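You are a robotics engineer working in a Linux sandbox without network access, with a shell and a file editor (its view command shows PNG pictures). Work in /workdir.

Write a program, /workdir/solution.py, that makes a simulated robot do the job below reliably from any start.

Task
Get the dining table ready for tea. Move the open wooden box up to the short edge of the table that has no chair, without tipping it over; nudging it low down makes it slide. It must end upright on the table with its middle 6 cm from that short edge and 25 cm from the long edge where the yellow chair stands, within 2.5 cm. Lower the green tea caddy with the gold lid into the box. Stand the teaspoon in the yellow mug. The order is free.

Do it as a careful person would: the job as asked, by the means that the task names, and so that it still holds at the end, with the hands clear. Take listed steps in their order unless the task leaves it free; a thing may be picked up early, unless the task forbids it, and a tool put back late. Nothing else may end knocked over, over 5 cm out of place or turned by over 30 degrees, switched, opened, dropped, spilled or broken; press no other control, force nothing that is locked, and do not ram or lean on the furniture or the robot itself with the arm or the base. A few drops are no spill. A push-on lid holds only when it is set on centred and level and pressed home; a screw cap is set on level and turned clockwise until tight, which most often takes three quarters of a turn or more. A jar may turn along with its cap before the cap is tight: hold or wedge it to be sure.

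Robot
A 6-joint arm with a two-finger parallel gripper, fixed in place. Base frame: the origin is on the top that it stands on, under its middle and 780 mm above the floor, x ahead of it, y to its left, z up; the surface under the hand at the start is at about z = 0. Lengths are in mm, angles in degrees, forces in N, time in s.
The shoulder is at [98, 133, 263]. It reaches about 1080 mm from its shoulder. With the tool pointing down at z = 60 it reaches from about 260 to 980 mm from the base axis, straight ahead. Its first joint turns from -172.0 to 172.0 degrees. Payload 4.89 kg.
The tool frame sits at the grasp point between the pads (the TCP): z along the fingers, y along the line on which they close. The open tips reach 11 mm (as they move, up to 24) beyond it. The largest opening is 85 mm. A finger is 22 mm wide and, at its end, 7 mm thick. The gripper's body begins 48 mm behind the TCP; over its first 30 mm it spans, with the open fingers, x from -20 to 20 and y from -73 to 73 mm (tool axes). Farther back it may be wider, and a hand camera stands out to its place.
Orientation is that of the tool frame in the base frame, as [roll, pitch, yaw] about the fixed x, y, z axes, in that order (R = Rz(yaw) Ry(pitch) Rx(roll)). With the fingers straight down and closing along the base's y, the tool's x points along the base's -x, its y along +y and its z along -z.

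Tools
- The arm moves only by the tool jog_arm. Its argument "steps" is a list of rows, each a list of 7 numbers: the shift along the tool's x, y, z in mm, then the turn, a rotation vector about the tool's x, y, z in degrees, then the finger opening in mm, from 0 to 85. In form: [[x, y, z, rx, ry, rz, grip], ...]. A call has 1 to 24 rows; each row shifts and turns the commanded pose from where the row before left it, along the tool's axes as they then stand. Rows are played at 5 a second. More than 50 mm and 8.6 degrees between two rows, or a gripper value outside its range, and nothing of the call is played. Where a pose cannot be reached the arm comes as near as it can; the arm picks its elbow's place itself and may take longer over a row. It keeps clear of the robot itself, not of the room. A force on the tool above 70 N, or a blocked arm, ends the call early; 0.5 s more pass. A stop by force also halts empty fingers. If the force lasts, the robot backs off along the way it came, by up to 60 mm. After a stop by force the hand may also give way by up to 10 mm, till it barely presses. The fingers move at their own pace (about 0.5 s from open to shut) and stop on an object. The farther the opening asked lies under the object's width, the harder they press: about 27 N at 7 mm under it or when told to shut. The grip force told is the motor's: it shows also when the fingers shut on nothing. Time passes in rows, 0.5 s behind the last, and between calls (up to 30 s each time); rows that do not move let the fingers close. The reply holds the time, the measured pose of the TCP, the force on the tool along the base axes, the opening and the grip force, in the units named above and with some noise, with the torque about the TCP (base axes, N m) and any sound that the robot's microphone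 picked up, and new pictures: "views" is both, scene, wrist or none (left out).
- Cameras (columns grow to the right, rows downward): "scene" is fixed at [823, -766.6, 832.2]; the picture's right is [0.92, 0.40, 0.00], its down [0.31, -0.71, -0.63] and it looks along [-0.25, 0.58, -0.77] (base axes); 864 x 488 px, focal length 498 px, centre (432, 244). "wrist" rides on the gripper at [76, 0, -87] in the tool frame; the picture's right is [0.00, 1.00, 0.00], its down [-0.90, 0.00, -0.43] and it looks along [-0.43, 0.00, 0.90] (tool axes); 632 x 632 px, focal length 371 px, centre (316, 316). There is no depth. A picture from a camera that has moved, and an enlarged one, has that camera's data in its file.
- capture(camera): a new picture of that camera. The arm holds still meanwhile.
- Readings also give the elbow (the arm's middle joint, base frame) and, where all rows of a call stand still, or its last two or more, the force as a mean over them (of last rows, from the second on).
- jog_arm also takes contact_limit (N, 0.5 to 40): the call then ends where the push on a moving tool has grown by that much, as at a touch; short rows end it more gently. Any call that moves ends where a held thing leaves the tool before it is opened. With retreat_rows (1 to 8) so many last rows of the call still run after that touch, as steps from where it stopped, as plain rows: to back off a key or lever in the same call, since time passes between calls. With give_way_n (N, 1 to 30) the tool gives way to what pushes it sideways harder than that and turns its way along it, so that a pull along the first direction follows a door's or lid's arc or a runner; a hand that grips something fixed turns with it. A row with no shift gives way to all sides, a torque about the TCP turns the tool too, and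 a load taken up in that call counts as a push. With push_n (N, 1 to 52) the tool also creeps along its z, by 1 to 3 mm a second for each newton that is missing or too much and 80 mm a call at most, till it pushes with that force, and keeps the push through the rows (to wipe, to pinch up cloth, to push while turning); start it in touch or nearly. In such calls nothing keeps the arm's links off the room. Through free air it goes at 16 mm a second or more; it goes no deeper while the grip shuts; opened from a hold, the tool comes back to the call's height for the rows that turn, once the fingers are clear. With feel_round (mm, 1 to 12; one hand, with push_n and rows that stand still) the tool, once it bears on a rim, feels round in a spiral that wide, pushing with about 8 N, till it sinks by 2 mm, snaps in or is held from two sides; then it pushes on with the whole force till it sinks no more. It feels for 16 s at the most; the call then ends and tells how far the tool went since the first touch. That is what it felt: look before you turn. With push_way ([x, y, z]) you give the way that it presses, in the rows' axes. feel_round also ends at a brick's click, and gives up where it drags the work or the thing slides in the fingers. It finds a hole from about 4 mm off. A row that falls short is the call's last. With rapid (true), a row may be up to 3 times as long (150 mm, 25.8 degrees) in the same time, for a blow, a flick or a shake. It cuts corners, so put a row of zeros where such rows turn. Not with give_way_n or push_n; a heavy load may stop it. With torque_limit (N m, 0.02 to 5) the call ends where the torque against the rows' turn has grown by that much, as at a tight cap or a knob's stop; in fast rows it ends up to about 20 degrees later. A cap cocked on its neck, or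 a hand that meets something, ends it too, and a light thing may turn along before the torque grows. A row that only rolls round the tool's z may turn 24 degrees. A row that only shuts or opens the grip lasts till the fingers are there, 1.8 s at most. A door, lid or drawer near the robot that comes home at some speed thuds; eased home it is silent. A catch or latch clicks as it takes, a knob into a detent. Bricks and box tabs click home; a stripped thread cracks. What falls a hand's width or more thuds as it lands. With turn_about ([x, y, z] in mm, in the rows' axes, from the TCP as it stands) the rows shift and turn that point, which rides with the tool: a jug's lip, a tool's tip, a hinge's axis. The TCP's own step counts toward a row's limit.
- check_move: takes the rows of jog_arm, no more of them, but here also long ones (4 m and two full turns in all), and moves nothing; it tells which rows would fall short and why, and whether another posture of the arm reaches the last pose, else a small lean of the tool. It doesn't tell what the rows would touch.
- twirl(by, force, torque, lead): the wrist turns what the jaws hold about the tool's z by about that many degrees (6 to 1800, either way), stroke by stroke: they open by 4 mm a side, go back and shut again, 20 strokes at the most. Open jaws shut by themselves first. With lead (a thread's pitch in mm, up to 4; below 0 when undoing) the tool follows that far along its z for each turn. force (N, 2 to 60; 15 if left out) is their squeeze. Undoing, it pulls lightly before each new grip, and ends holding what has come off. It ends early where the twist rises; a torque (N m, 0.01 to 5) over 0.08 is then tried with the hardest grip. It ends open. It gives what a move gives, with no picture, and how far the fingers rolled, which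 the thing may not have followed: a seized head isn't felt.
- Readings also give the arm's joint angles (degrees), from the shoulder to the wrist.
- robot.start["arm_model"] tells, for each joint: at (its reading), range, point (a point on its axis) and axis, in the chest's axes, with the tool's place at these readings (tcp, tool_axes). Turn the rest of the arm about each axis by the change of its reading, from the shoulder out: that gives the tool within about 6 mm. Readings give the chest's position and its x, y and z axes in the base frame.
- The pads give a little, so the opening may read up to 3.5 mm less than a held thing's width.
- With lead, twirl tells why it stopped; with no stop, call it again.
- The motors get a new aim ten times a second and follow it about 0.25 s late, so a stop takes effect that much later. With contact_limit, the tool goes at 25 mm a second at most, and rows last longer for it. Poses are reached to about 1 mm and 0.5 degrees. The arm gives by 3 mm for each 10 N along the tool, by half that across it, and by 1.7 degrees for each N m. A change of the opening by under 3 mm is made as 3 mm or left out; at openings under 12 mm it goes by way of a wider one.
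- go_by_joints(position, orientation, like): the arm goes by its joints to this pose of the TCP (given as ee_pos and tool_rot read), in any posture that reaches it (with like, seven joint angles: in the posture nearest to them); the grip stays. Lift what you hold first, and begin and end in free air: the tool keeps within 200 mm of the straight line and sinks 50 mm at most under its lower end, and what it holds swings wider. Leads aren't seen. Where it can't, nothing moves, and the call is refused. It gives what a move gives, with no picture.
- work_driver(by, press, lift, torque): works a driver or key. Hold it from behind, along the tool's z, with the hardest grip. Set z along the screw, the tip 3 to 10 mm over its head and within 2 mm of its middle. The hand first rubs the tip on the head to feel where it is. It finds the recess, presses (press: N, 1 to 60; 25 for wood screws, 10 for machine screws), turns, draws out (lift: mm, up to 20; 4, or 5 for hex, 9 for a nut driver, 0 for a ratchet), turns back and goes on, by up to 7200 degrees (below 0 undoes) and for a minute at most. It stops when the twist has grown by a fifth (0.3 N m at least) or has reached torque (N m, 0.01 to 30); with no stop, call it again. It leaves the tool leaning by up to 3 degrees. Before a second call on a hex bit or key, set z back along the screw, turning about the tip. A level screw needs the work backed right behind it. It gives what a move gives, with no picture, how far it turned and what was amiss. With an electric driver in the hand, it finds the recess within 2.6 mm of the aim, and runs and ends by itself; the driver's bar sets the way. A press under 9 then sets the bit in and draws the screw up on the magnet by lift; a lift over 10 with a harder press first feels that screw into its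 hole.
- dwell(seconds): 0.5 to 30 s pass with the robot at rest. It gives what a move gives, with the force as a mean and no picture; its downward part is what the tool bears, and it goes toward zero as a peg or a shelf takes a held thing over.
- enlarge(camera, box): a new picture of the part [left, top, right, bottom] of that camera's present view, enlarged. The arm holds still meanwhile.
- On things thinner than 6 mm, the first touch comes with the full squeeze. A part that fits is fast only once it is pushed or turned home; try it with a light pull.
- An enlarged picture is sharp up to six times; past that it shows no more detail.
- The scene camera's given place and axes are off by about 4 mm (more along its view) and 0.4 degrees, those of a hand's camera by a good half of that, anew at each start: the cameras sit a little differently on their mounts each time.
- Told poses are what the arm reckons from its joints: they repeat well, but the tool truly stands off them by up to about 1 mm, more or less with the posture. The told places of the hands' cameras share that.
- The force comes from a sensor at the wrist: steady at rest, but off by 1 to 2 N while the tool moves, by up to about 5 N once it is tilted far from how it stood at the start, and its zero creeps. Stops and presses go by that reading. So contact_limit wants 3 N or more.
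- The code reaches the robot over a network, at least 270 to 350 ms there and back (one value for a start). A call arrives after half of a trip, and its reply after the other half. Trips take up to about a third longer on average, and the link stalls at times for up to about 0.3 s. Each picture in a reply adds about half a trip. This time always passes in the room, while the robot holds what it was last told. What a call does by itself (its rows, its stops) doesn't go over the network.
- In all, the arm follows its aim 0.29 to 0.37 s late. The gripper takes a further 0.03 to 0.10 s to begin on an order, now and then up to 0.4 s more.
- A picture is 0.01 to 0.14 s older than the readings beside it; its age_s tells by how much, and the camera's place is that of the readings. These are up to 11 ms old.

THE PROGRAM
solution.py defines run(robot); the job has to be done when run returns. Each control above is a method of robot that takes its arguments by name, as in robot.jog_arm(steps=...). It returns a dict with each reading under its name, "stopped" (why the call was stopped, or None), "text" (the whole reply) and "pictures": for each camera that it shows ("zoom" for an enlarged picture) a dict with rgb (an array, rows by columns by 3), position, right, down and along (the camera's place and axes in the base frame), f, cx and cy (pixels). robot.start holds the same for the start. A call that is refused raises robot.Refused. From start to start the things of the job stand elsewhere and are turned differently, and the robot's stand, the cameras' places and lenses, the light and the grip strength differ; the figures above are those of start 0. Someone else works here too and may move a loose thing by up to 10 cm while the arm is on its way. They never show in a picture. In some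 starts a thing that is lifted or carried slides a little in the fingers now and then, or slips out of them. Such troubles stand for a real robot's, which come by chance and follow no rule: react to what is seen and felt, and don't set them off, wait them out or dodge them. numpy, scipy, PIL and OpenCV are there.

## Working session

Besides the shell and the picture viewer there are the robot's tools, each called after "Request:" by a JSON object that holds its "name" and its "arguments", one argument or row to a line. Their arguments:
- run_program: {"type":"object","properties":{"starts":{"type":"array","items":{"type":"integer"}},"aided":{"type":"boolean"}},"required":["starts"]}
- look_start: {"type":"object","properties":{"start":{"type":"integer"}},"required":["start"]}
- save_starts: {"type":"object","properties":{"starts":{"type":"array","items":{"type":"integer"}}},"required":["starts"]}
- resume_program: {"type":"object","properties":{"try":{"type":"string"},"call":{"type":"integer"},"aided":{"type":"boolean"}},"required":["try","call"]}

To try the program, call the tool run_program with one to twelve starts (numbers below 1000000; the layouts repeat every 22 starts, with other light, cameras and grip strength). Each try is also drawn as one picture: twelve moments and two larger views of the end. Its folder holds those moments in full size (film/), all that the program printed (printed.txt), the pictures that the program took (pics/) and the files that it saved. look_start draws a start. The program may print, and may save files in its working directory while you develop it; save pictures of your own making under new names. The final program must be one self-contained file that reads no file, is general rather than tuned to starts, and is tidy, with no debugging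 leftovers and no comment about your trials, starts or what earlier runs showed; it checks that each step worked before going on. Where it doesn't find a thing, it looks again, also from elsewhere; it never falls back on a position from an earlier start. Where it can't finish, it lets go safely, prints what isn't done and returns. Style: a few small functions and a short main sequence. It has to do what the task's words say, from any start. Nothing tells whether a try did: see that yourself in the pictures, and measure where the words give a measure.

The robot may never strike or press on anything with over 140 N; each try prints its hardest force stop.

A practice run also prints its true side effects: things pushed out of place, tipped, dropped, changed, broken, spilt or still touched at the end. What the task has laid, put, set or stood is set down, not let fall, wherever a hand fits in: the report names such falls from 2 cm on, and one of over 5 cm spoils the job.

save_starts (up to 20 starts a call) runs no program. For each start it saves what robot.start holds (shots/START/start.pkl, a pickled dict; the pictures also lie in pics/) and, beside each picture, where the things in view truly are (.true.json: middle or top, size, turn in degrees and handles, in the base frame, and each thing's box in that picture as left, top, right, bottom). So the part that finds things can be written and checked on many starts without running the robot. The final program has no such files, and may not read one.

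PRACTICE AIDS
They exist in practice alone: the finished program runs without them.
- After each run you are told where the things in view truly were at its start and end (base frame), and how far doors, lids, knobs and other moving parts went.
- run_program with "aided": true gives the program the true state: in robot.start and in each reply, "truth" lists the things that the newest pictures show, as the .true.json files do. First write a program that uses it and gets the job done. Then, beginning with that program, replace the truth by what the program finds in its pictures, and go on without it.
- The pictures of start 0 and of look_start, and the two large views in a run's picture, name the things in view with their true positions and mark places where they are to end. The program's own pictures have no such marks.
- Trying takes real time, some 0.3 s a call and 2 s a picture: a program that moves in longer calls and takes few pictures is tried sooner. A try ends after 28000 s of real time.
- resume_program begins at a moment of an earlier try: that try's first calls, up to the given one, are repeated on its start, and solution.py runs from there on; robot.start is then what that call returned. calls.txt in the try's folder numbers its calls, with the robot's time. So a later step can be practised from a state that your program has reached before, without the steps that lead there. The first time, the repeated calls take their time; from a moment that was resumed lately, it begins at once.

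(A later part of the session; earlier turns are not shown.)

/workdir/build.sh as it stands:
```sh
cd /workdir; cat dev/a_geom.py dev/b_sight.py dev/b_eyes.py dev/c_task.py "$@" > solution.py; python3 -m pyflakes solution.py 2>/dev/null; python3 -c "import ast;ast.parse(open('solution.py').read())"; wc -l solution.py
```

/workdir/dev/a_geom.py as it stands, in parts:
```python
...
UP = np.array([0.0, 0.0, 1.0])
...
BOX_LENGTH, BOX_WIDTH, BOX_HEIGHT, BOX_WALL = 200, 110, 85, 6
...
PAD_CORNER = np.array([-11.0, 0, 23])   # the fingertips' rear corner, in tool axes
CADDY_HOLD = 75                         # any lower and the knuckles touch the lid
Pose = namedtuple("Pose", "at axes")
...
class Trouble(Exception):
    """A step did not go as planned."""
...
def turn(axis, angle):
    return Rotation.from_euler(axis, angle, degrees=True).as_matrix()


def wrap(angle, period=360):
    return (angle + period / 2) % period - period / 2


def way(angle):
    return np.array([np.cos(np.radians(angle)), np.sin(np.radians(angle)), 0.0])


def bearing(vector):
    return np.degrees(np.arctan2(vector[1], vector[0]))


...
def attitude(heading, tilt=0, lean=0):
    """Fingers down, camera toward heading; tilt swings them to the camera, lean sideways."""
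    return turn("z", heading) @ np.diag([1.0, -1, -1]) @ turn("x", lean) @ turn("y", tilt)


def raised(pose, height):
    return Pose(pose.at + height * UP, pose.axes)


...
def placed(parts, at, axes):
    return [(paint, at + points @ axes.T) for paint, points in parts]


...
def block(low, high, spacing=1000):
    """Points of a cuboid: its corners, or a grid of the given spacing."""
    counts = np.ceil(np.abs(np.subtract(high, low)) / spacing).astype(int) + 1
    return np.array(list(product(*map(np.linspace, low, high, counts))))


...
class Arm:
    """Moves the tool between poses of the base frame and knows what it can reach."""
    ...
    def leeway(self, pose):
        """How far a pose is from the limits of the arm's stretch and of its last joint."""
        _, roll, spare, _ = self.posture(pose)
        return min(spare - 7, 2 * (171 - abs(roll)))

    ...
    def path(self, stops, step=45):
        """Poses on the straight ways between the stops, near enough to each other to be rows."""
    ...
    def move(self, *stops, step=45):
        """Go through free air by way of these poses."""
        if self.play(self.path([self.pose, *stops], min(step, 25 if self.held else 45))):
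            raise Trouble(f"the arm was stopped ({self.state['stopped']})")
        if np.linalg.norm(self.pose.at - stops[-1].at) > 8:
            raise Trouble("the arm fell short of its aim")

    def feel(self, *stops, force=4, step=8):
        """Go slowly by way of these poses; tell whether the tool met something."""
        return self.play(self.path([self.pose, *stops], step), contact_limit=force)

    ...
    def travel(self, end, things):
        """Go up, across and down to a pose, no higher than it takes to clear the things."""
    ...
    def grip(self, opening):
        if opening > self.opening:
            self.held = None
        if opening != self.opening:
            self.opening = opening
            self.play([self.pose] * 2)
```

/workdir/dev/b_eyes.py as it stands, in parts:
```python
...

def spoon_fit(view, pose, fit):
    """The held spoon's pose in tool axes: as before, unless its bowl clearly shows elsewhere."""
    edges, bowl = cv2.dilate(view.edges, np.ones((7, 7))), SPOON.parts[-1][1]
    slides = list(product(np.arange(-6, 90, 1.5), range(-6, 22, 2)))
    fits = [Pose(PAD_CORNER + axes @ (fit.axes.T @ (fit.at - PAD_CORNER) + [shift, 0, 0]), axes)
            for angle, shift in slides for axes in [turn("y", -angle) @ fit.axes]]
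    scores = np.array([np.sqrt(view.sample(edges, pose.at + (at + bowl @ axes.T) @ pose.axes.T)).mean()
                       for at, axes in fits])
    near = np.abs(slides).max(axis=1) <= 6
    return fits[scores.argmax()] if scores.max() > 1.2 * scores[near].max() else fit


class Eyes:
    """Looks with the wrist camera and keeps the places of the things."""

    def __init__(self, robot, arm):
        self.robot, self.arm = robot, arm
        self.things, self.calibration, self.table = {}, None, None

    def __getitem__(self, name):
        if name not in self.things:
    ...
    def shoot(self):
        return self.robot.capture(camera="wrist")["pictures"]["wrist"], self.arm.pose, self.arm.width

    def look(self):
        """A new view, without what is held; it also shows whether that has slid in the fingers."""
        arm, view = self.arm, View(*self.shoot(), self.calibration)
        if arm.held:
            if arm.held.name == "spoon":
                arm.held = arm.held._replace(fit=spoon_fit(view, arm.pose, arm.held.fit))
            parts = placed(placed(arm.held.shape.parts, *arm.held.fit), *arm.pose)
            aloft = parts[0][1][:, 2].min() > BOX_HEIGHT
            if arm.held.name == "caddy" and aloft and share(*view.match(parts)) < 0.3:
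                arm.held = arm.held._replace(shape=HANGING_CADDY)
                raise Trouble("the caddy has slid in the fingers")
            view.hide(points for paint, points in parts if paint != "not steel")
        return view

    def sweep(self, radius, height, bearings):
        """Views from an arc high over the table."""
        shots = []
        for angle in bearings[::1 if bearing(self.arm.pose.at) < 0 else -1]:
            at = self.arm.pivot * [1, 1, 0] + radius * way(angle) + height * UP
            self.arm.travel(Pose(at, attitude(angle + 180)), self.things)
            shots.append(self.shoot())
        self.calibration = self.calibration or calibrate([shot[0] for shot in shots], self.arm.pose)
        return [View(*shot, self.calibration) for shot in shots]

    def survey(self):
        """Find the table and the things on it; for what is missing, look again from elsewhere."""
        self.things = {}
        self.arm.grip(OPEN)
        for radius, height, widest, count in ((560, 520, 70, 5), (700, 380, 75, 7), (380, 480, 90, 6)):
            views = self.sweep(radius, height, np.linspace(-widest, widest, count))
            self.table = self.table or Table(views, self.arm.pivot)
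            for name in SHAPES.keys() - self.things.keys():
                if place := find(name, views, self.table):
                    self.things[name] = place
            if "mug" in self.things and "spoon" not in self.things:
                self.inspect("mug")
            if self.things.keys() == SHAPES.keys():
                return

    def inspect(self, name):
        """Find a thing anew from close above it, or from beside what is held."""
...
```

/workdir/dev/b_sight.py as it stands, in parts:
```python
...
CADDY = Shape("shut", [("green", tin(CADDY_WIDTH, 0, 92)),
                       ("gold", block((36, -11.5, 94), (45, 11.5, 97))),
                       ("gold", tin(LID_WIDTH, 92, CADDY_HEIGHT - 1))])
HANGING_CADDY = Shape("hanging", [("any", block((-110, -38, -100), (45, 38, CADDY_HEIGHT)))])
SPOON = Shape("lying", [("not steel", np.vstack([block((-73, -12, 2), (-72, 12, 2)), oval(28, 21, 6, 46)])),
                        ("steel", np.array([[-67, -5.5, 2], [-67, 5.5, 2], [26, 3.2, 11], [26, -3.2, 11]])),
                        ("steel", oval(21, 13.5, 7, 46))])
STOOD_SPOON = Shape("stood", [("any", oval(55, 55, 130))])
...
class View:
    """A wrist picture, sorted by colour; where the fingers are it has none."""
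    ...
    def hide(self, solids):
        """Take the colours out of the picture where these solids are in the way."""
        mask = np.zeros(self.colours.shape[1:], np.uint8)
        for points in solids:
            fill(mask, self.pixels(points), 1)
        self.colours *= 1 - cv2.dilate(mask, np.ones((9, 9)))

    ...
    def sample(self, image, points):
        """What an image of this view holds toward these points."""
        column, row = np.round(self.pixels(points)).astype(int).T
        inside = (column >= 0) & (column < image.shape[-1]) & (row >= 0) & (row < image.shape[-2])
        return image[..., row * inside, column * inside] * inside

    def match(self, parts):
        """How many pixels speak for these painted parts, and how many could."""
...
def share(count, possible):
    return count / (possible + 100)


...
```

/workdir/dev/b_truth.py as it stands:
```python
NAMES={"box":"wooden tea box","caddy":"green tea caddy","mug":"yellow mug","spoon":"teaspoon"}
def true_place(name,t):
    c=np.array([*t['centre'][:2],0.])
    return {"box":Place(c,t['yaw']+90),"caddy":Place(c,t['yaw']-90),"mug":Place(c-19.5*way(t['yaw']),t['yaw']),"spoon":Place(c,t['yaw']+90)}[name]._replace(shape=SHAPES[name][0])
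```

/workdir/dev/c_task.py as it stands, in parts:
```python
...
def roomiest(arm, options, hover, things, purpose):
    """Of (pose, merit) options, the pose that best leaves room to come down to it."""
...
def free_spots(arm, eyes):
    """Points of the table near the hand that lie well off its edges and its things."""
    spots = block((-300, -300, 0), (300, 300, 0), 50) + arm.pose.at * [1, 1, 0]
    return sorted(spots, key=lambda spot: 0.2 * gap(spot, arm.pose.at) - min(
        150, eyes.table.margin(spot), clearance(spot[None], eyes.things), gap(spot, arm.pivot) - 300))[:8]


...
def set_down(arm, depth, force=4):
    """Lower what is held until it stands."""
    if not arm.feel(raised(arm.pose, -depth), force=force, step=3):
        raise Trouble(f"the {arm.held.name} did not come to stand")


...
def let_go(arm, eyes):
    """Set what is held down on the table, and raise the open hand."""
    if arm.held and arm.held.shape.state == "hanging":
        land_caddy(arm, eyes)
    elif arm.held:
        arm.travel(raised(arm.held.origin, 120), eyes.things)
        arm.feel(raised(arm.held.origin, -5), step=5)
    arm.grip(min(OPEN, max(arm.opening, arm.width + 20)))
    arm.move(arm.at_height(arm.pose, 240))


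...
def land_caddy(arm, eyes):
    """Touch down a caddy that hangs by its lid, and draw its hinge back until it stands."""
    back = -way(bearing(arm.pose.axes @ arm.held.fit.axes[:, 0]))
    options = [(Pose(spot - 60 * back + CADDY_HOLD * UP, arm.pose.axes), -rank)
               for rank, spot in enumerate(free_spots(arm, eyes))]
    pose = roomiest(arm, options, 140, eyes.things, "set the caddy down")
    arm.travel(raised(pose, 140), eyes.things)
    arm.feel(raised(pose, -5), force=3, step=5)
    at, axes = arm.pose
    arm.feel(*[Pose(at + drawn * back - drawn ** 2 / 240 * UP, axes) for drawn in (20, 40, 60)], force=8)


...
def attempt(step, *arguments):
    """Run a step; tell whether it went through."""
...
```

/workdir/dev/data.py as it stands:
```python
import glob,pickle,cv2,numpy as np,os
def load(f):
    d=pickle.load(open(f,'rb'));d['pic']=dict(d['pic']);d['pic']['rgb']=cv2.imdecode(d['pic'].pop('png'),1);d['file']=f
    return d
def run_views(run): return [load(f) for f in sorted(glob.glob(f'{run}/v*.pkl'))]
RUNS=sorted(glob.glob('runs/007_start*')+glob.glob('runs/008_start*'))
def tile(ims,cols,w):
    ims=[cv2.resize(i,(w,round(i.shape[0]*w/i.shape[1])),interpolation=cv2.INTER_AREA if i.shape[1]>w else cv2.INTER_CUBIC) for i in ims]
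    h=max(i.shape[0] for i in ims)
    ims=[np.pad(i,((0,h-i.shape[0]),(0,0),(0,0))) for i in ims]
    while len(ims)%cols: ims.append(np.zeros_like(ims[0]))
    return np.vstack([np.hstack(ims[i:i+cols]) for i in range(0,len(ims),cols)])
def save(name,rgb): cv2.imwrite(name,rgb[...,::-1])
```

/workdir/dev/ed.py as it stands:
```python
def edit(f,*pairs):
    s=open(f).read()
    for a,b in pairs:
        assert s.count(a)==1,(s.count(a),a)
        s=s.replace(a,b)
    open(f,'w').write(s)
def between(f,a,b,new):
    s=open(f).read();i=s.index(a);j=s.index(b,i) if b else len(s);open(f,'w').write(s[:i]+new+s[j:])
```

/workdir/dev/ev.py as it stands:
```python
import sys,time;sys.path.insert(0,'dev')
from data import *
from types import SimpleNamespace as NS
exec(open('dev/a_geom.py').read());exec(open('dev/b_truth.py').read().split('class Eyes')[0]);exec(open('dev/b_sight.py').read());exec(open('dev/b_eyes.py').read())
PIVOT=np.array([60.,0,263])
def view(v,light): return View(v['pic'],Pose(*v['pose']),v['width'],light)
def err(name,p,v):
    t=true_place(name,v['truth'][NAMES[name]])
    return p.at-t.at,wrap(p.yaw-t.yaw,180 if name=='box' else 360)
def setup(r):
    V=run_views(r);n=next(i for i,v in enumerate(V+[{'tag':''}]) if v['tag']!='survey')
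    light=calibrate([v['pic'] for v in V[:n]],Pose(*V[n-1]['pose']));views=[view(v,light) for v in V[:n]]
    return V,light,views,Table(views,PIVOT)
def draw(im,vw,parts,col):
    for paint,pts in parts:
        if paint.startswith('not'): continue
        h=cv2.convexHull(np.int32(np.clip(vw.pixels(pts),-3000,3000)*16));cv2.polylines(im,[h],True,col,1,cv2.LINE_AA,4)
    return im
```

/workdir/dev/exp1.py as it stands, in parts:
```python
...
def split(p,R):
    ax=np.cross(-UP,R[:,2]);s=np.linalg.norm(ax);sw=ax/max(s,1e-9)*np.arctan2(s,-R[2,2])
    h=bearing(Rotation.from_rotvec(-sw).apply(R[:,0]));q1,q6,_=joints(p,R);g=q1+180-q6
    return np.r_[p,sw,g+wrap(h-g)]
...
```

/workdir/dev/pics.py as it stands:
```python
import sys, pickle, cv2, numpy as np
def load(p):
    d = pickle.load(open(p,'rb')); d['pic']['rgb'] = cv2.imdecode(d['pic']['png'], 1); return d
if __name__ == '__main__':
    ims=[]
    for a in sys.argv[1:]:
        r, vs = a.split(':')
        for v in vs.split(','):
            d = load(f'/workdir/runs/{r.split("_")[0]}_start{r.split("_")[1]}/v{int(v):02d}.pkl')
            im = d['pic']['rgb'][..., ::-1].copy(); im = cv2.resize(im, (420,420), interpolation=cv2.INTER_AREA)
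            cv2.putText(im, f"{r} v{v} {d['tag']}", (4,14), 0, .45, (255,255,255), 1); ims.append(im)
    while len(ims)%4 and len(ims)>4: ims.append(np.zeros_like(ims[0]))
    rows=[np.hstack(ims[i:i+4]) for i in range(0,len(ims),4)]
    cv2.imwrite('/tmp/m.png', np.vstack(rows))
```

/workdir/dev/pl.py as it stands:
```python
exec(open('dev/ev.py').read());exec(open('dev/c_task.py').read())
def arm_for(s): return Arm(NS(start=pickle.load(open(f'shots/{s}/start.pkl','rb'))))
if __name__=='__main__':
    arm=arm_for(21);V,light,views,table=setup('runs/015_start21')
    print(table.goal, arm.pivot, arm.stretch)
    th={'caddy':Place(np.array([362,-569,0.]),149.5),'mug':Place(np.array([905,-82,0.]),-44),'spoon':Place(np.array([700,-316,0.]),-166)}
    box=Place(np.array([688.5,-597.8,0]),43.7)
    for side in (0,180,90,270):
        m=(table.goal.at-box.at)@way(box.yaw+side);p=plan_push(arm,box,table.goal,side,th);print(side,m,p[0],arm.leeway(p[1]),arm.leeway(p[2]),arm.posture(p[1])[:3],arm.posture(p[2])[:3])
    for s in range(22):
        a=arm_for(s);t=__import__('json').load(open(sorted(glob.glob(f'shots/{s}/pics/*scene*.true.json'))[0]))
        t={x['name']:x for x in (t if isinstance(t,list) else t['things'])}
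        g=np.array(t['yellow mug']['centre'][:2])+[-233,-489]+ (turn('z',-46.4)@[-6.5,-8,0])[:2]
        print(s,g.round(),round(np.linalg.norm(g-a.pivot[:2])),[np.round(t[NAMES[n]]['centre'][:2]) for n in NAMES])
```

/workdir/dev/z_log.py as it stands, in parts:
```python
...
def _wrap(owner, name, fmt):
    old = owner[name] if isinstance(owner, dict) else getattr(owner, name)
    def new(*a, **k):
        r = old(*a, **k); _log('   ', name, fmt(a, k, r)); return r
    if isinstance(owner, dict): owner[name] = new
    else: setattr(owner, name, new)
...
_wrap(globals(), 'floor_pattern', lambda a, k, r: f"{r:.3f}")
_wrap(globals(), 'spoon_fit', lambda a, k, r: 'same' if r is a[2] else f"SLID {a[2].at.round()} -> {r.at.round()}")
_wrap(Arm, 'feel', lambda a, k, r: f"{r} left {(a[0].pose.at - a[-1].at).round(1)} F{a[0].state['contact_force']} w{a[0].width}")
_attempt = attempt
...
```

```bash
cd /workdir && cut -c1-150 runs/017_start7/log.txt | grep -v "^v.. survey" | sed -n 5,26p; echo; cut -c1-150 runs/017_start15/log.txt | grep -v "^v.. survey" | sed -n 12,22p; echo;  cut -c1-150 runs/017_start9/log.txt | grep -v "^v.. survey" | grep -A42 "stayed box<lower" | head -48; grep -h "spoon_fit" runs/01[67]*/log.txt | sort | uniq -c; python3 dev/pics.py 016_7:21,22 017_7:9,10,11 017_15:9,10
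```

```text
== survey True
v06 inspect mug<stand_spoon 30 [860 -85 262] 85.2
    find mug [832.4 -83.2] -47.1 upright 0.86
v07 stayed spoon<stand_spoon 37 [ 718 -321  135] 32.0
    stayed True [ 730.4 -284.7] 73.2 lying
    feel False left [ 0.   0.1 -0.7] F[0.5, -0.8, -0.1] w32.0
v08 stayed spoon<stand_spoon 45 [ 718 -325   39] 32.0
    stayed True [ 730.5 -285.3] 73.1 lying
    feel True left [-0.1 -0.3  5.9] F[0.4, -0.4, 0.0] w32.0
v09 stayed mug<stand_spoon 59 [836 -84 231] 10.8 [teaspoon [841.0, -83.0, 185.0] y84.0 t70]
    spoon_fit SLID [31.  0. 39.] -> [-24.  -0.  59.]
    stayed True [832.5 -83.8] -46.3 upright
    feel False left [-0.   0.   0.1] F[0.8, -1.6, -0.7] w10.5
v10 stayed mug<stand_spoon 69 [ 835 -117  157] 10.5 [teaspoon [832.0, -74.0, 149.0] y3.0 t17]
    spoon_fit same
    stayed True [832.2 -80.6] -45.3 upright
    feel True left [ 0.6  0.6 13.8] F[-0.4, -1.3, -0.4] w10.5
v11 inspect mug<stand_spoon 81 [863 -84 260] 32.0 [teaspoon [833.0, -70.0, 94.0] y4.0 t4]
    find mug [832.4 -83.2] 91.3 upright 0.87
    floor_pattern 0.036
== stand_spoon True
v12 inspect box<lower_caddy 86 [ 662 -542  261] 32.0

    stayed True [ 854.1 -308. ] 40.9 lying
    feel True left [ 0.5 -0.   5.7] F[-0.7, 0.4, -0.3] w32.0
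v09 stayed mug<stand_spoon 63 [845 -11 233] 10.9 [teaspoon [849.0, -12.0, 182.0] y89.0 t70]
    spoon_fit SLID [27.  0. 46.] -> [-35.  -0.  74.]
    stayed True [837.3 -11.8] -45.8 upright
    feel False left [-0.2 -0.2  0.4] F[-1.9, 0.0, 1.0] w10.9
v10 stayed mug<stand_spoon 73 [844 -54 173] 10.9 [teaspoon [835.0, -4.0, 164.0] y10.0 t14]
    spoon_fit same
    stayed True [836.7 -13.6] -45.1 upright
    feel False left [ 0.1 -1.2 -0.8] F[-1.4, 0.3, 1.0] w10.9
== stand_spoon False

v19 stayed box<lower_caddy 114 [ 522 -431  185] 75.6 [box [623.0, -339.0, 43.0] y-45.0 t0] [caddy [525.0, -433.0, 127.0] y-135.0 t4] [lid [521.0, -431
    stayed False [ 522.4 -431.4] 45.1 upright
v20 inspect box<lower_caddy 118 [ 476 -525  261] 75.6 [caddy [497.0, -544.0, 193.0] y-133.0 t29] [lid [476.0, -525.0, 256.0] yNone tNone]
    find box [ 621.  -337.1] 46.8 upright 0.97
v21 stayed box<lower_caddy 122 [ 620 -336  188] 75.6 [caddy [636.0, -351.0, 124.0] y-133.0 t22] [lid [620.0, -336.0, 183.0] yNone tNone]
    stayed True [ 622.7 -339.7] 45.6 upright
    feel True left [ 0.6 -0.9 71.7] F[-0.1, -0.5, -0.1] w75.6
v22 inspect box<lower_caddy 130 [ 598 -440  259] 75.6 [caddy [623.0, -456.0, 197.0] y-121.0 t30] [lid [597.0, -440.0, 255.0] yNone tNone]
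    find box [ 620.7 -340.8] 45.6 upright 0.94
v23 stayed box<lower_caddy 134 [ 621 -341  187] 75.6 [caddy [638.0, -357.0, 126.0] y-134.0 t25] [lid [621.0, -341.0, 182.0] yNone tNone]
    stayed True [ 622.2 -340.6] 45.3 upright
    feel True left [ 0.1 -0.9 69.3] F[0.2, -0.8, -1.9] w75.6
v24 inspect box<lower_caddy 142 [ 596 -442  260] 75.6 [caddy [621.0, -457.0, 200.0] y-121.0 t31] [lid [595.0, -441.0, 256.0] yNone tNone]
    find box [ 621.1 -340.9] 45.6 upright 0.94
v25 stayed box<lower_caddy 145 [ 622 -341  186] 75.6 [caddy [640.0, -360.0, 127.0] y-135.0 t27] [lid [621.0, -341.0, 182.0] yNone tNone]
    stayed True [ 622.5 -340.5] 45.8 upright
    feel True left [ 0.2 -0.3 67.6] F[-0.3, -0.3, 0.2] w75.6
v26 inspect box<lower_caddy 154 [ 596 -441  261] 75.6 [caddy [623.0, -453.0, 199.0] y-121.0 t29] [lid [596.0, -441.0, 260.0] yNone tNone]
    find box [ 620.5 -341. ] 45.6 upright 0.94
v27 stayed box<lower_caddy 157 [ 619 -340  187] 75.6 [caddy [638.0, -353.0, 127.0] y-134.0 t23] [lid [619.0, -341.0, 186.0] yNone tNone]
    stayed True [ 622.2 -340.5] 45.6 upright
    feel True left [ 1.  -0.4 70.4] F[-0.6, -0.7, -0.3] w75.6
v28 inspect box<lower_caddy 165 [ 596 -441  260] 75.6 [caddy [624.0, -455.0, 200.0] y-121.0 t31] [lid [596.0, -442.0, 259.0] yNone tNone]
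    find box [ 621.4 -339.7] 45.6 upright 0.93
v29 stayed box<lower_caddy 169 [ 621 -340  186] 75.6 [caddy [641.0, -355.0, 128.0] y-134.0 t26] [lid [620.0, -340.0, 186.0] yNone tNone]
    stayed True [ 622.5 -340.1] 45.7 upright
    feel True left [ 1.  -0.3 69.2] F[0.5, -0.3, -0.9] w75.6
v30 inspect box<lower_caddy 177 [ 596 -441  260] 75.6 [caddy [624.0, -454.0, 203.0] y-121.0 t31] [lid [596.0, -441.0, 260.0] yNone tNone]
    find box [ 620.9 -340.9] 45.5 upright 0.95
== lower_caddy False
    feel True left [ 0.7 -1.1 47.8] F[0.2, -0.8, -0.8] w75.6
== let_go True
    find caddy [ 449.3 -568.8] -118.3 shut 0.69
    find box [ 621.1 -337.8] -135.1 upright 0.93
    find spoon [ 590.1 -187. ] 110.4 lying 0.69
    find mug [866.7 -50. ] -44.8 upright 0.93
== survey True
v36 inspect box<slide_box 222 [ 648 -353  259] 85.3 [lid [450.0, -568.0, 110.0] yNone tNone]
    find box [ 623.2 -337.9] 45.6 upright 0.92
v37 stayed box<slide_box 227 [ 562 -279  144] 60.5
    stayed True [ 624.3 -340.1] 45.5 upright
    feel False left [-0.6  0.3  0.7] F[0.0, -0.7, 0.7] w60.5
v38 stayed box<slide_box 235 [ 563 -280   34] 60.5
    stayed True [ 623.2 -338.4] 44.9 upright
    feel False left [-0.3  0.3 -0. ] F[-0.8, 0.4, 0.2] w60.5
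v39 inspect box<slide_box 249 [ 754 -479  260] 60.5 [box [729.0, -463.0, 43.0] y-46.0 t0]
    find box [ 728.4 -462.6] 43.6 upright 0.95
v40 stayed box<slide_box 254 [ 822 -374  142] 60.5
      1     spoon_fit SLID [27.  0. 46.] -> [-35.  -0.  74.]
      1     spoon_fit SLID [28.  0. 46.] -> [-31.  -0.  66.]
      1     spoon_fit SLID [28.  0. 46.] -> [-38.   0.  78.]
      1     spoon_fit SLID [28.  0. 46.] -> [-38.  -0.  82.]
      1     spoon_fit SLID [28.  0. 47.] -> [-37.   0.  83.]
      1     spoon_fit SLID [31.  0. 39.] -> [-24.  -0.  59.]
      1     spoon_fit SLID [34.  0. 24.] -> [-11.   0.  62.]
      1     spoon_fit SLID [34.  0. 24.] -> [-11.   0.  66.]
      1     spoon_fit SLID [34. -0. 24.] -> [-10.  -0.  88.]
      9     spoon_fit same
```

View /tmp/m.png

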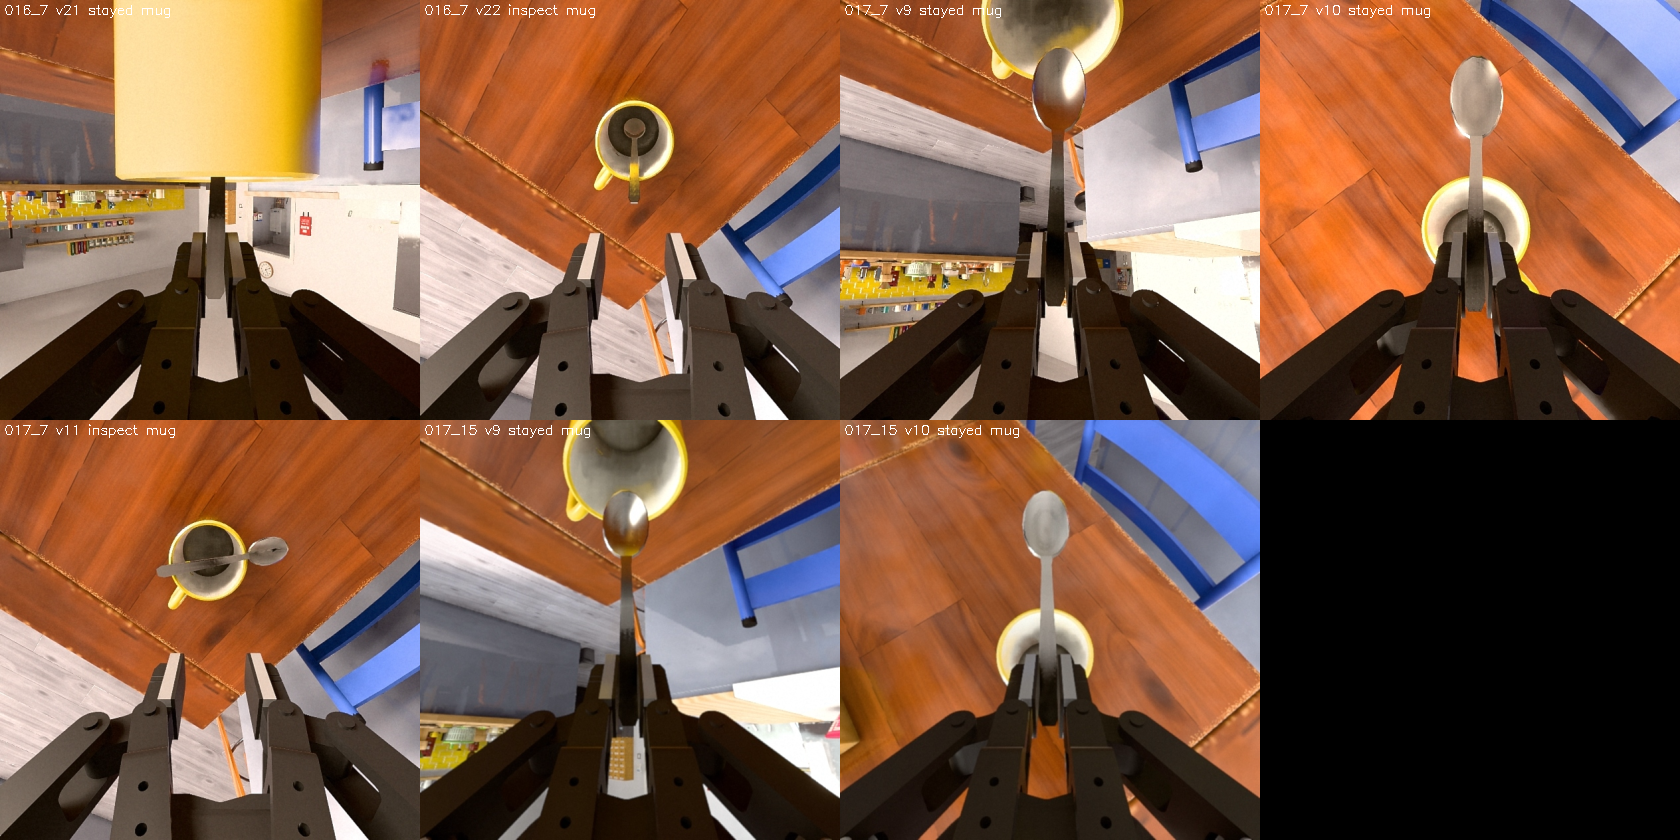

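```bash
cd /workdir && cat > dev/hs.py <<'E'
exec(open('dev/ev.py').read())
ims=[]
for r in sorted(glob.glob('runs/00[78]_start*')+glob.glob('runs/01[567]_start*')):
    try: V,light,views,table=setup(r)
    except Exception: continue
    s=r[5:]
    for v in V:
        if not 70<v['width']<80: continue
        P=Pose(*v['pose']);t=v['truth']['green tea caddy']
        if P.at[2]<150 or t['centre'][2]<60: continue
        vw=view(v,light);yaw=bearing(P.axes[:,0]);yaw+=180*(abs(wrap(t['yaw']-90-yaw))>90)
        parts=placed(CADDY.parts,P.at-75*UP,turn('z',yaw));drop=P.at[2]-27-t['centre'][2]
        def sh(dz):
            return vw.match(placed(CADDY.parts,P.at-(75+dz)*UP,turn('z',yaw)))
        s+=f" [{drop:.0f} t{t['tilt']} q{share(*sh(0)):.2f}]"
        if len(ims)<16 and (drop>8 and r[-1]=='9' and len([1 for i in ims if i[1]])<4 or np.random.RandomState(len(s)+len(r)).rand()<.3 and drop<8): ims.append((draw(v['pic']['rgb'].copy(),vw,parts,(0,255,255)),drop>8))
    if '[' in s: print(s)
bad=[i for i,b in ims if b];good=[i for i,b in ims if not b]
V,light,views,table=setup('runs/017_start9')
for v in V[17:20]:
    P=Pose(*v['pose']);bad.append(draw(v['pic']['rgb'].copy(),view(v,light),placed(CADDY.parts,P.at-75*UP,turn('z',bearing(P.axes[:,0]))),(0,255,255)))
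save('/tmp/m.png',tile(good[:5]+bad[-3:],4,400))
E
python3 dev/hs.py
```

```text
007_start1 [2 t0 q0.71]
007_start11 [0 t0 q0.63]
007_start8 [1 t2 q0.63]
008_start0 [1 t1 q0.70]
008_start10 [1 t0 q0.71]
008_start12 [1 t0 q0.79]
008_start13 [0 t0 q0.75]
008_start14 [0 t0 q0.73]
008_start2 [-0 t0 q0.68]
008_start3 [0 t0 q0.75]
008_start4 [1 t1 q0.74]
008_start5 [1 t0 q0.80]
008_start6 [1 t0 q0.79]
008_start9 [91 t30 q-0.11] [91 t30 q-0.07] [91 t31 q-0.01] [92 t31 q0.06] [92 t31 q0.06]
015_start1 [1 t0 q0.73] [0 t1 q0.78]
015_start15 [1 t1 q0.77] [1 t0 q0.73]
015_start21 [1 t0 q0.81] [1 t1 q0.74]
015_start7 [57 t42 q0.23]
017_start1 [0 t0 q0.72] [1 t0 q0.80]
017_start15 [2 t1 q0.83] [2 t1 q0.82]
017_start7 [-0 t0 q0.75] [0 t1 q0.75]
017_start9 [31 t5 q0.62] [31 t4 q0.60] [41 t29 q0.50] [36 t22 q0.58] [35 t30 q0.58] [34 t25 q0.60] [33 t31 q0.59] [32 t27 q0.62] [35 t29 q0.57] [33 t23 q0.61] [33 t31 q0.58] [31 t26 q0.62] [30 t31 q0.59] [-0 t0 q0.79] [0 t1 q0.73]
```

View /tmp/m.png

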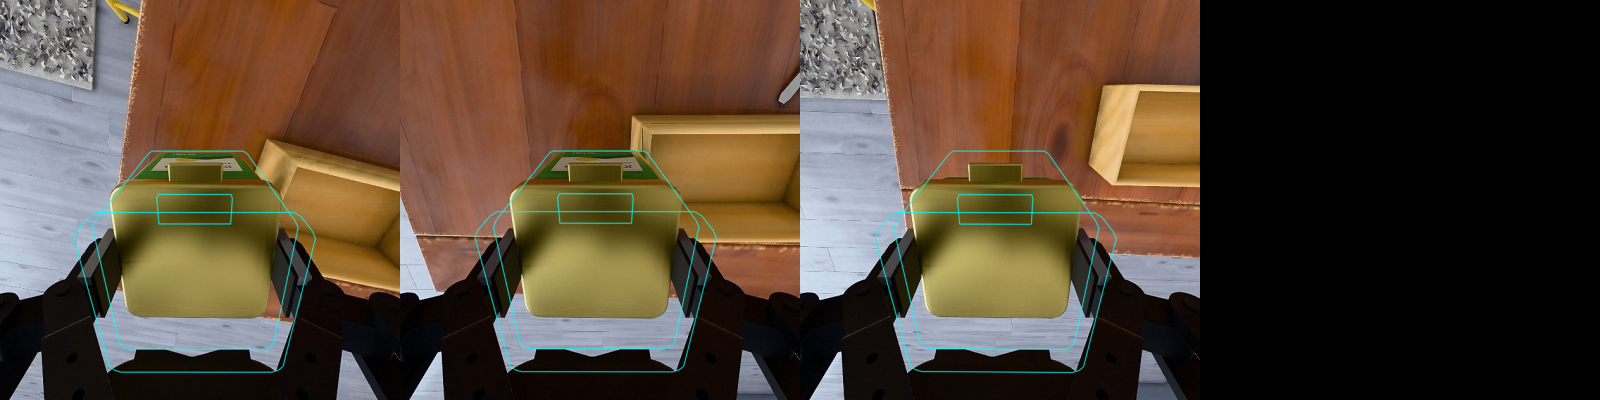

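```bash
cd /workdir && cat > dev/hs.py <<'E'
exec(open('dev/ev.py').read())
good,bad,sp,sa=[],[],[],[]
for r in sorted(glob.glob('runs/00[78]_start*')+glob.glob('runs/01[567]_start*')):
    try: V,light,views,table=setup(r)
    except Exception: continue
    for v in V:
        P=Pose(*v['pose'])
        if 70<v['width']<80:
            t=v['truth']['green tea caddy']
            if P.at[2]<150 or t['centre'][2]<60: continue
            vw=view(v,light);yaw=bearing(P.axes[:,0]);yaw+=180*(abs(wrap(t['yaw']-90-yaw))>90)
            drop=P.at[2]-27-t['centre'][2]
            q=[share(*vw.match(placed(CADDY.parts,P.at-(75+dz)*UP,turn('z',yaw)))) for dz in (0,10,20,30,45)]
            (bad if drop>8 else good).append(np.round(np.r_[q[0],np.array(q[1:])-q[0]],2))
        if 5<v['width']<15 and P.at[2]>190:
            t=v['truth']['teaspoon']
            if t['centre'][2]<100: continue
            vw=view(v,light);e=cv2.dilate(vw.edges,np.ones((9,9)))
            c=(np.array(t['centre'])-P.at)@P.axes
            tilt=min((30,20,10,0,-10),key=lambda a:np.linalg.norm(PAD_CORNER+45*attitude(0,a).T[:,0]+5*attitude(0,a).T[:,2]-c));ax=attitude(0,tilt).T;at=PAD_CORNER+45*ax[:,0]
            def sc(d):
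                return np.percentile(vw.sample(e,P.at+(at+d+SPOON.parts[-1][1]@ax.T)@P.axes.T),30)
            near=lambda y:max(sc(dx*ax[:,0]+dz*ax[:,2]+[0,y+dy,0]) for dx in (-6,-3,0,3,6) for dz in (-6,0,6) for dy in (-1.5,1.5))
            sp.append(near(0));sa+=[near(30),near(-30)]
good=np.array(good);bad=np.array(bad);print(good.min(0),good.max(0));print(bad)
print(np.sort(sp).round(3));print(np.sort(sa).round(3))
E
python3 dev/hs.py
```

```text
[ 0.63 -0.13 -0.23 -0.35 -0.52] [ 0.83 -0.02 -0.04 -0.12 -0.18]
[[-0.11 -0.04 -0.07 -0.12 -0.19]
 [-0.07 -0.03 -0.07 -0.12 -0.19]
 [-0.01 -0.03 -0.06 -0.1  -0.17]
 [ 0.06 -0.03 -0.05 -0.09 -0.15]
 [ 0.06 -0.03 -0.05 -0.09 -0.15]
 [ 0.23  0.05  0.08  0.13  0.21]
 [ 0.62  0.05  0.1   0.2   0.1 ]
 [ 0.6   0.06  0.12  0.21  0.12]
 [ 0.5   0.05  0.1   0.18  0.1 ]
 [ 0.58  0.07  0.13  0.19  0.13]
 [ 0.58  0.05  0.11  0.16  0.1 ]
 [ 0.6   0.08  0.14  0.17  0.11]
 [ 0.59  0.05  0.11  0.13  0.08]
 [ 0.62  0.08  0.13  0.15  0.09]
 [ 0.57  0.06  0.12  0.13  0.04]
 [ 0.61  0.07  0.13  0.13  0.06]
 [ 0.58  0.06  0.12  0.13  0.05]
 [ 0.62  0.08  0.14  0.12  0.05]
 [ 0.59  0.05  0.11  0.11  0.03]]
[0.046 0.063 0.064 0.065 0.066 0.069 0.073 0.074 0.075 0.076 0.076 0.076
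 0.077 0.078 0.08  0.081 0.082 0.086 0.089 0.09  0.092 0.097 0.098 0.098
 0.098 0.099 0.101 0.105 0.111 0.115 0.117 0.122 0.124 0.129 0.138 0.157
 0.158 0.164]
[0.005 0.005 0.006 0.008 0.008 0.008 0.008 0.008 0.008 0.009 0.009 0.009
 0.01  0.01  0.01  0.01  0.01  0.01  0.011 0.011 0.011 0.011 0.011 0.011
 0.012 0.012 0.012 0.012 0.012 0.012 0.012 0.012 0.012 0.013 0.013 0.013
 0.013 0.013 0.013 0.013 0.013 0.013 0.014 0.014 0.014 0.014 0.014 0.015
 0.015 0.015 0.015 0.015 0.015 0.015 0.015 0.015 0.016 0.016 0.016 0.016
 0.016 0.017 0.017 0.017 0.017 0.017 0.018 0.018 0.018 0.019 0.019 0.02
 0.022 0.023 0.031 0.037]
```

```bash
cd /workdir && grep "survey" runs/017_start7/log.txt | sed -n 7,28p | cut -c1-60; python3 - <<'E'
exec(open('dev/pl.py').read().split("if __na"+"me")[0])
arm=arm_for(7)
for r,h,w,c in ((560,520,70,5),(700,380,75,7),(380,480,90,6)):
    print([ (round(arm.leeway(Pose(arm.pivot*[1,1,0]+r*way(a)+h*UP,attitude(a+180))))) for a in np.linspace(-w,w,c)])
E
grep -B2 -A3 "fell\|short" runs/017_start7/calls.txt | head; tail -3 runs/017_start7/calls.txt
```

```text
v27 survey<survey 184 [ 252 -526  522] 85.2
v28 survey<survey 188 [ 520 -322  521] 85.2
v29 survey<survey 192 [619   1 520] 85.2
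v30 survey<survey 195 [518 321 520] 85.2
v31 survey<survey 199 [250 525 521] 85.2
v32 inspect mug<survey 210 [861 -81 256] 85.2
v33 survey<survey 216 [ 240 -674  379] 85.2
v34 survey<survey 219 [ 510 -537  380] 85.2
v35 survey<survey 223 [ 694 -295  380] 85.2
v36 survey<survey 226 [759   0 381] 85.2
v37 survey<survey 230 [693 296 380] 85.2
v38 survey<survey 233 [510 536 381] 85.2
v39 survey<survey 236 [240 675 380] 85.2
v40 inspect mug<survey 247 [862 -86 257] 85.2
== survey False
v42 survey<survey 270 [ 254 -528  522] 85.2
v43 survey<survey 274 [ 519 -321  520] 85.2
v44 survey<survey 278 [621   0 521] 85.2
v45 survey<survey 282 [519 322 520] 85.2
v46 survey<survey 285 [250 525 521] 85.2
v47 inspect mug<survey 296 [862 -81 258] 85.2
v48 survey<survey 302 [ 241 -676  380] 85.2
[142, 142, 142, 142, 142]
[122, 122, 122, 122, 122, 122, 122]
[285, 285, 285, 285, 285, 285]
369 869.7 s jog_arm
370 870.1 s capture
371 875.6 s jog_arm
```

```bash
cd /workdir && python3 - <<'E'
import sys;sys.path.insert(0,'dev')
from ed import *
between('dev/b_eyes.py','def spoon_fit(','class Eyes:','''def spoon_has_slid(view, parts):
    """Tell whether the held spoon's bowl fails to show as an outline near where it should be."""
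    edges, bowl = cv2.dilate(view.edges, np.ones((7, 7))), parts[-1][1]
    shifts = block((-4, -4, -4), (4, 4, 4), 2)
    return max(np.percentile(view.sample(edges, bowl + shift), 30) for shift in shifts) < 0.028


def caddy_has_slid(view, parts):
    """Tell whether the held caddy fails to show where it should be, or rather shows lower."""
    here, lower = (share(*view.match(placed(parts, -drop * UP, np.eye(3)))) for drop in (0, 30))
    return here < max(lower, 0.35)


''')
between('dev/b_eyes.py','    def look(self):','    def sweep(','''    def look(self):
        """A new view, without what is held; up in the air that must still sit as it was taken."""
        view, held = View(*self.shoot(), self.calibration), self.arm.held
        if held:
            parts = placed(placed(held.shape.parts, *held.fit), *self.arm.pose)
            has_slid = spoon_has_slid if held.name == "spoon" else caddy_has_slid
            if parts[0][1][:, 2].min() > BOX_HEIGHT and has_slid(view, parts):
                raise Trouble(f"the {held.name} has slid in the fingers")
            view.hide(points for paint, points in parts if paint != "not steel")
        return view

''')
edit('dev/b_eyes.py',('(380, 480, 90, 6)','(440, 440, 80, 6)'))
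edit('dev/c_task.py',('''    if arm.held and arm.held.shape.state == "hanging":
''','''    if arm.held and arm.held.shape.state == "shut":
'''),('''    """Touch down a caddy that hangs by its lid, and draw its hinge back until it stands."""
''','''    """Touch down a caddy that may hang by its lid, and draw its hinge back until it stands."""
    arm.held = arm.held._replace(shape=HANGING_CADDY)
'''),
('''    options = [(Pose(spot - 60 * back + CADDY_HOLD * UP, arm.pose.axes), -rank)
               for rank, spot in enumerate(free_spots(arm, eyes))]
    pose = roomiest(arm, options, 140, eyes.things, "set the caddy down")
    arm.travel(raised(pose, 140), eyes.things)
    arm.feel(raised(pose, -5), force=3, step=5)
''','''    options = [(Pose(spot - 40 * back + 150 * UP, arm.pose.axes), -rank)
               for rank, spot in enumerate(free_spots(arm, eyes))]
    pose = roomiest(arm, options, 60, eyes.things, "set the caddy down")
    arm.travel(raised(pose, 60), eyes.things)
    set_down(arm, 150, force=3)
'''))
edit('dev/z_log.py',('''_wrap(globals(), 'spoon_fit', lambda a, k, r: 'same' if r is a[2] else f"SLID {a[2].at.round()} -> {r.at.round()}")\n''',''))
E
cat > dev/hs.py <<'E'
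exec(open('dev/ev.py').read())
sp,sa=[],[]
for r in sorted(glob.glob('runs/00[78]_start*')+glob.glob('runs/01[567]_start*')):
    try: V,light,views,table=setup(r)
    except Exception: continue
    for v in V:
        P=Pose(*v['pose'])
        if 5<v['width']<15 and P.at[2]>190:
            t=v['truth']['teaspoon']
            if t['centre'][2]<100: continue
            vw=view(v,light);e=cv2.dilate(vw.edges,np.ones((7,7)))
            c=(np.array(t['centre'])-P.at)@P.axes
            tilt=min((30,20,10,0,-10),key=lambda a:np.linalg.norm(PAD_CORNER+45*attitude(0,a).T[:,0]+5*attitude(0,a).T[:,2]-c));ax=attitude(0,tilt).T;at=PAD_CORNER+45*ax[:,0]
            near=lambda y:max(np.percentile(vw.sample(e,d+P.at+(at+[0,y,0]+SPOON.parts[-1][1]@ax.T)@P.axes.T),30) for d in block((-4, -4, -4), (4, 4, 4), 2))
            sp.append(near(0));sa+=[near(30),near(-30)]
print(np.sort(sp).round(3)[:8]);print(np.sort(sa).round(3)[-8:])
E
python3 dev/hs.py
cat > dev/exp5.py <<'E'


def run(robot):
    arm = Arm(robot); eyes = Eyes(robot, arm)
    eyes.survey()
    eyes.inspect("caddy"); c = eyes["caddy"]
    k = int(abs(c.at[0]) / 10) % 4
    arm.grip(0)
    d = way(c.yaw + 90 * k)
    ax = attitude(bearing(arm.pivot - c.at))
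    print("topple", k, c.at, c.yaw)
    arm.travel(Pose(c.at - 75 * d + 108 * UP, ax), {"c": c._replace(shape=STOOD_SPOON)} if 0 else {})  if 0 else None
    arm.travel(Pose(c.at - 80 * d + 170 * UP, ax), eyes.things)
    arm.move(Pose(c.at - 80 * d + 108 * UP, ax))
    arm.feel(Pose(c.at + 30 * d + 108 * UP, ax), force=20)
    arm.move(raised(arm.pose, 120))
    attempt(eyes.sweep, 440, 440, np.linspace(-80, 80, 3))
    eyes.survey()
    if not attempt(lower_caddy, arm, eyes): attempt(let_go, arm, eyes)
E
sh build.sh dev/z_log.py dev/exp5.py
```

```text
[0.027 0.057 0.061 0.062 0.067 0.068 0.068 0.069]
[0.02  0.02  0.021 0.022 0.022 0.023 0.039 0.054]
1017 solution.py
```

Request:
{"name": "run_program", "arguments": {
  "starts": [0,2,8,12],
  "aided": true
}}

```text
start 0: the program crashed; ended at 61 s after 25 calls; force stops 0; side effects: none; picture: runs/018_start0/film.png
truly, at the start (base frame, mm): wooden tea box middle [588.0, -522.0, 43.0], turned -45.0 degrees; dining table top [329.0, 39.0, 0.0], turned -47.0 degrees; green tea caddy middle [473.0, -334.0, 48.0], turned 128.0 degrees; teaspoon middle [839.0, -362.0, 6.0], turned 162.0 degrees; yellow mug middle [848.0, -98.0, 46.0], turned -45.0 degrees; green tea caddy lid middle [473.0, -334.0, 100.0], turned to -0.0 degrees (shut 0.0, open 110.0); coaster middle [298.0, 19.0, 4.0], turned -45.0 degrees
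truly, at the end (base frame, mm): wooden tea box middle [588.0, -522.0, 43.0], turned -45.0 degrees; dining table top [329.0, 39.0, 0.0], turned -47.0 degrees; green tea caddy middle [527.0, -392.0, 48.0], turned 138.0 degrees; teaspoon middle [839.0, -362.0, 6.0], turned 162.0 degrees; yellow mug middle [848.0, -98.0, 46.0], turned -45.0 degrees
truly, parts that move: green tea caddy lid turns from 0 (shut) to 110 (open) degrees: -0 at the start, -0 to -0 on the way, -0 at the end
topple 3 [ 471.42277944 -335.54290764    0.        ] 397.6904102902849
Trouble: the arm fell short of its aim.
Traceback (most recent call last):
  File "solution.py", line 1016, in run
    eyes.survey()
    ~~~~~~~~~~~^^
  File "solution.py", line 583, in survey
    views = self.sweep(radius, height, np.linspace(-widest, widest, count))
  File "solution.py", line 573, in sweep
    self.arm.travel(Pose(at, attitude(angle + 180)), self.things)
    ~~~~~~~~~~~~~~~^^^^^^^^^^^^^^^^^^^^^^^^^^^^^^^^^^^^^^^^^^^^^^
  File "solution.py", line 263, in travel
    self.move(*best[1], end)
    ~~~~~~~~~^^^^^^^^^^^^^^^
  File "solution.py", line 238, in move
    raise Trouble("the arm fell short of its aim")
<run_path>.Trouble: the arm fell short of its aim

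start 2: the program crashed; ended at 60 s after 25 calls; force stops 0; side effects: none; picture: runs/018_start2/film.png
truly, at the start (base frame, mm): wooden tea box middle [625.0, -469.0, 43.0], turned -45.0 degrees; dining table top [293.0, 74.0, 0.0], turned -46.0 degrees; green tea caddy middle [385.0, -479.0, 48.0], turned -128.0 degrees; teaspoon middle [782.0, -314.0, 6.0], turned -173.0 degrees; yellow mug middle [812.0, -62.0, 46.0], turned -45.0 degrees
truly, at the end (base frame, mm): wooden tea box middle [625.0, -469.0, 43.0], turned -45.0 degrees; dining table top [293.0, 74.0, 0.0], turned -46.0 degrees; green tea caddy middle [449.0, -539.0, 48.0], turned -138.0 degrees; teaspoon middle [782.0, -314.0, 6.0], turned -173.0 degrees; yellow mug middle [812.0, -62.0, 46.0], turned -45.0 degrees
truly, parts that move: green tea caddy lid turns from 0 (shut) to 110 (open) degrees: -0 at the start, -0 to -0 on the way, -0 at the end
topple 2 [ 385.77370195 -479.32210583    0.        ] 141.46681190064916
Trouble: the arm fell short of its aim.
Traceback (most recent call last):
  File "solution.py", line 1016, in run
    eyes.survey()
    ~~~~~~~~~~~^^
  File "solution.py", line 583, in survey
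    views = self.sweep(radius, height, np.linspace(-widest, widest, count))
  File "solution.py", line 573, in sweep
    self.arm.travel(Pose(at, attitude(angle + 180)), self.things)
    ~~~~~~~~~~~~~~~^^^^^^^^^^^^^^^^^^^^^^^^^^^^^^^^^^^^^^^^^^^^^^
  File "solution.py", line 263, in travel
    self.move(*best[1], end)
    ~~~~~~~~~^^^^^^^^^^^^^^^
  File "solution.py", line 238, in move
    raise Trouble("the arm fell short of its aim")
<run_path>.Trouble: the arm fell short of its aim

start 8: the program crashed; ended at 61 s after 25 calls; force stops 0; side effects: none; picture: runs/018_start8/film.png
truly, at the start (base frame, mm): wooden tea box middle [651.0, -325.0, 43.0], turned -45.0 degrees; dining table top [293.0, 74.0, 0.0], turned -47.0 degrees; green tea caddy middle [382.0, -376.0, 48.0], turned -102.0 degrees; teaspoon middle [962.0, -139.0, 6.0], turned -41.0 degrees; yellow mug middle [812.0, -63.0, 46.0], turned -45.0 degrees; green tea caddy lid middle [381.0, -376.0, 100.0], turned to -0.0 degrees (shut 0.0, open 110.0)
truly, at the end (base frame, mm): wooden tea box middle [651.0, -325.0, 43.0], turned -45.0 degrees; dining table top [293.0, 74.0, 0.0], turned -47.0 degrees; green tea caddy middle [470.0, -403.0, 48.0], turned -110.0 degrees; teaspoon middle [962.0, -139.0, 6.0], turned -41.0 degrees; yellow mug middle [812.0, -63.0, 46.0], turned -45.0 degrees
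truly, parts that move: green tea caddy lid turns from 0 (shut) to 110 (open) degrees: -0 at the start, -0 to -0 on the way, 0 at the end
topple 2 [ 384.43226911 -378.43430857    0.        ] 167.74019388177152
Trouble: the arm fell short of its aim.
Traceback (most recent call last):
  File "solution.py", line 1016, in run
    eyes.survey()
    ~~~~~~~~~~~^^
  File "solution.py", line 583, in survey
    views = self.sweep(radius, height, np.linspace(-widest, widest, count))
  File "solution.py", line 573, in sweep
    self.arm.travel(Pose(at, attitude(angle + 180)), self.things)
    ~~~~~~~~~~~~~~~^^^^^^^^^^^^^^^^^^^^^^^^^^^^^^^^^^^^^^^^^^^^^^
  File "solution.py", line 263, in travel
    self.move(*best[1], end)
    ~~~~~~~~~^^^^^^^^^^^^^^^
  File "solution.py", line 238, in move
    raise Trouble("the arm fell short of its aim")
<run_path>.Trouble: the arm fell short of its aim

start 12: the program crashed; ended at 58 s after 24 calls; force stops 0; side effects: none; picture: runs/018_start12/film.png
truly, at the start (base frame, mm): wooden tea box middle [697.0, -374.0, 43.0], turned -45.0 degrees; dining table top [329.0, 110.0, 0.0], turned -46.0 degrees; green tea caddy middle [393.0, -230.0, 48.0], turned -32.0 degrees; teaspoon middle [927.0, -167.0, 6.0], turned -102.0 degrees; yellow mug middle [848.0, -27.0, 46.0], turned -45.0 degrees; green tea caddy lid middle [392.0, -230.0, 100.0], turned to -0.0 degrees (shut 0.0, open 110.0)
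truly, at the end (base frame, mm): wooden tea box middle [697.0, -374.0, 43.0], turned -45.0 degrees; dining table top [329.0, 110.0, 0.0], turned -46.0 degrees; green tea caddy middle [326.0, -185.0, 48.0], turned -35.0 degrees; teaspoon middle [927.0, -167.0, 6.0], turned -102.0 degrees; yellow mug middle [848.0, -27.0, 46.0], turned -45.0 degrees
truly, parts that move: green tea caddy lid turns from 0 (shut) to 110 (open) degrees: -0 at the start, -0 to -0 on the way, -0 at the end
topple 3 [ 392.26885684 -229.52685451    0.        ] 237.75520132521723
Trouble: the arm fell short of its aim.
Traceback (most recent call last):
  File "solution.py", line 1016, in run
    eyes.survey()
    ~~~~~~~~~~~^^
  File "solution.py", line 583, in survey
    views = self.sweep(radius, height, np.linspace(-widest, widest, count))
  File "solution.py", line 573, in sweep
    self.arm.travel(Pose(at, attitude(angle + 180)), self.things)
    ~~~~~~~~~~~~~~~^^^^^^^^^^^^^^^^^^^^^^^^^^^^^^^^^^^^^^^^^^^^^^
  File "solution.py", line 263, in travel
    self.move(*best[1], end)
    ~~~~~~~~~^^^^^^^^^^^^^^^
  File "solution.py", line 238, in move
    raise Trouble("the arm fell short of its aim")
<run_path>.Trouble: the arm fell short of its aim
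```

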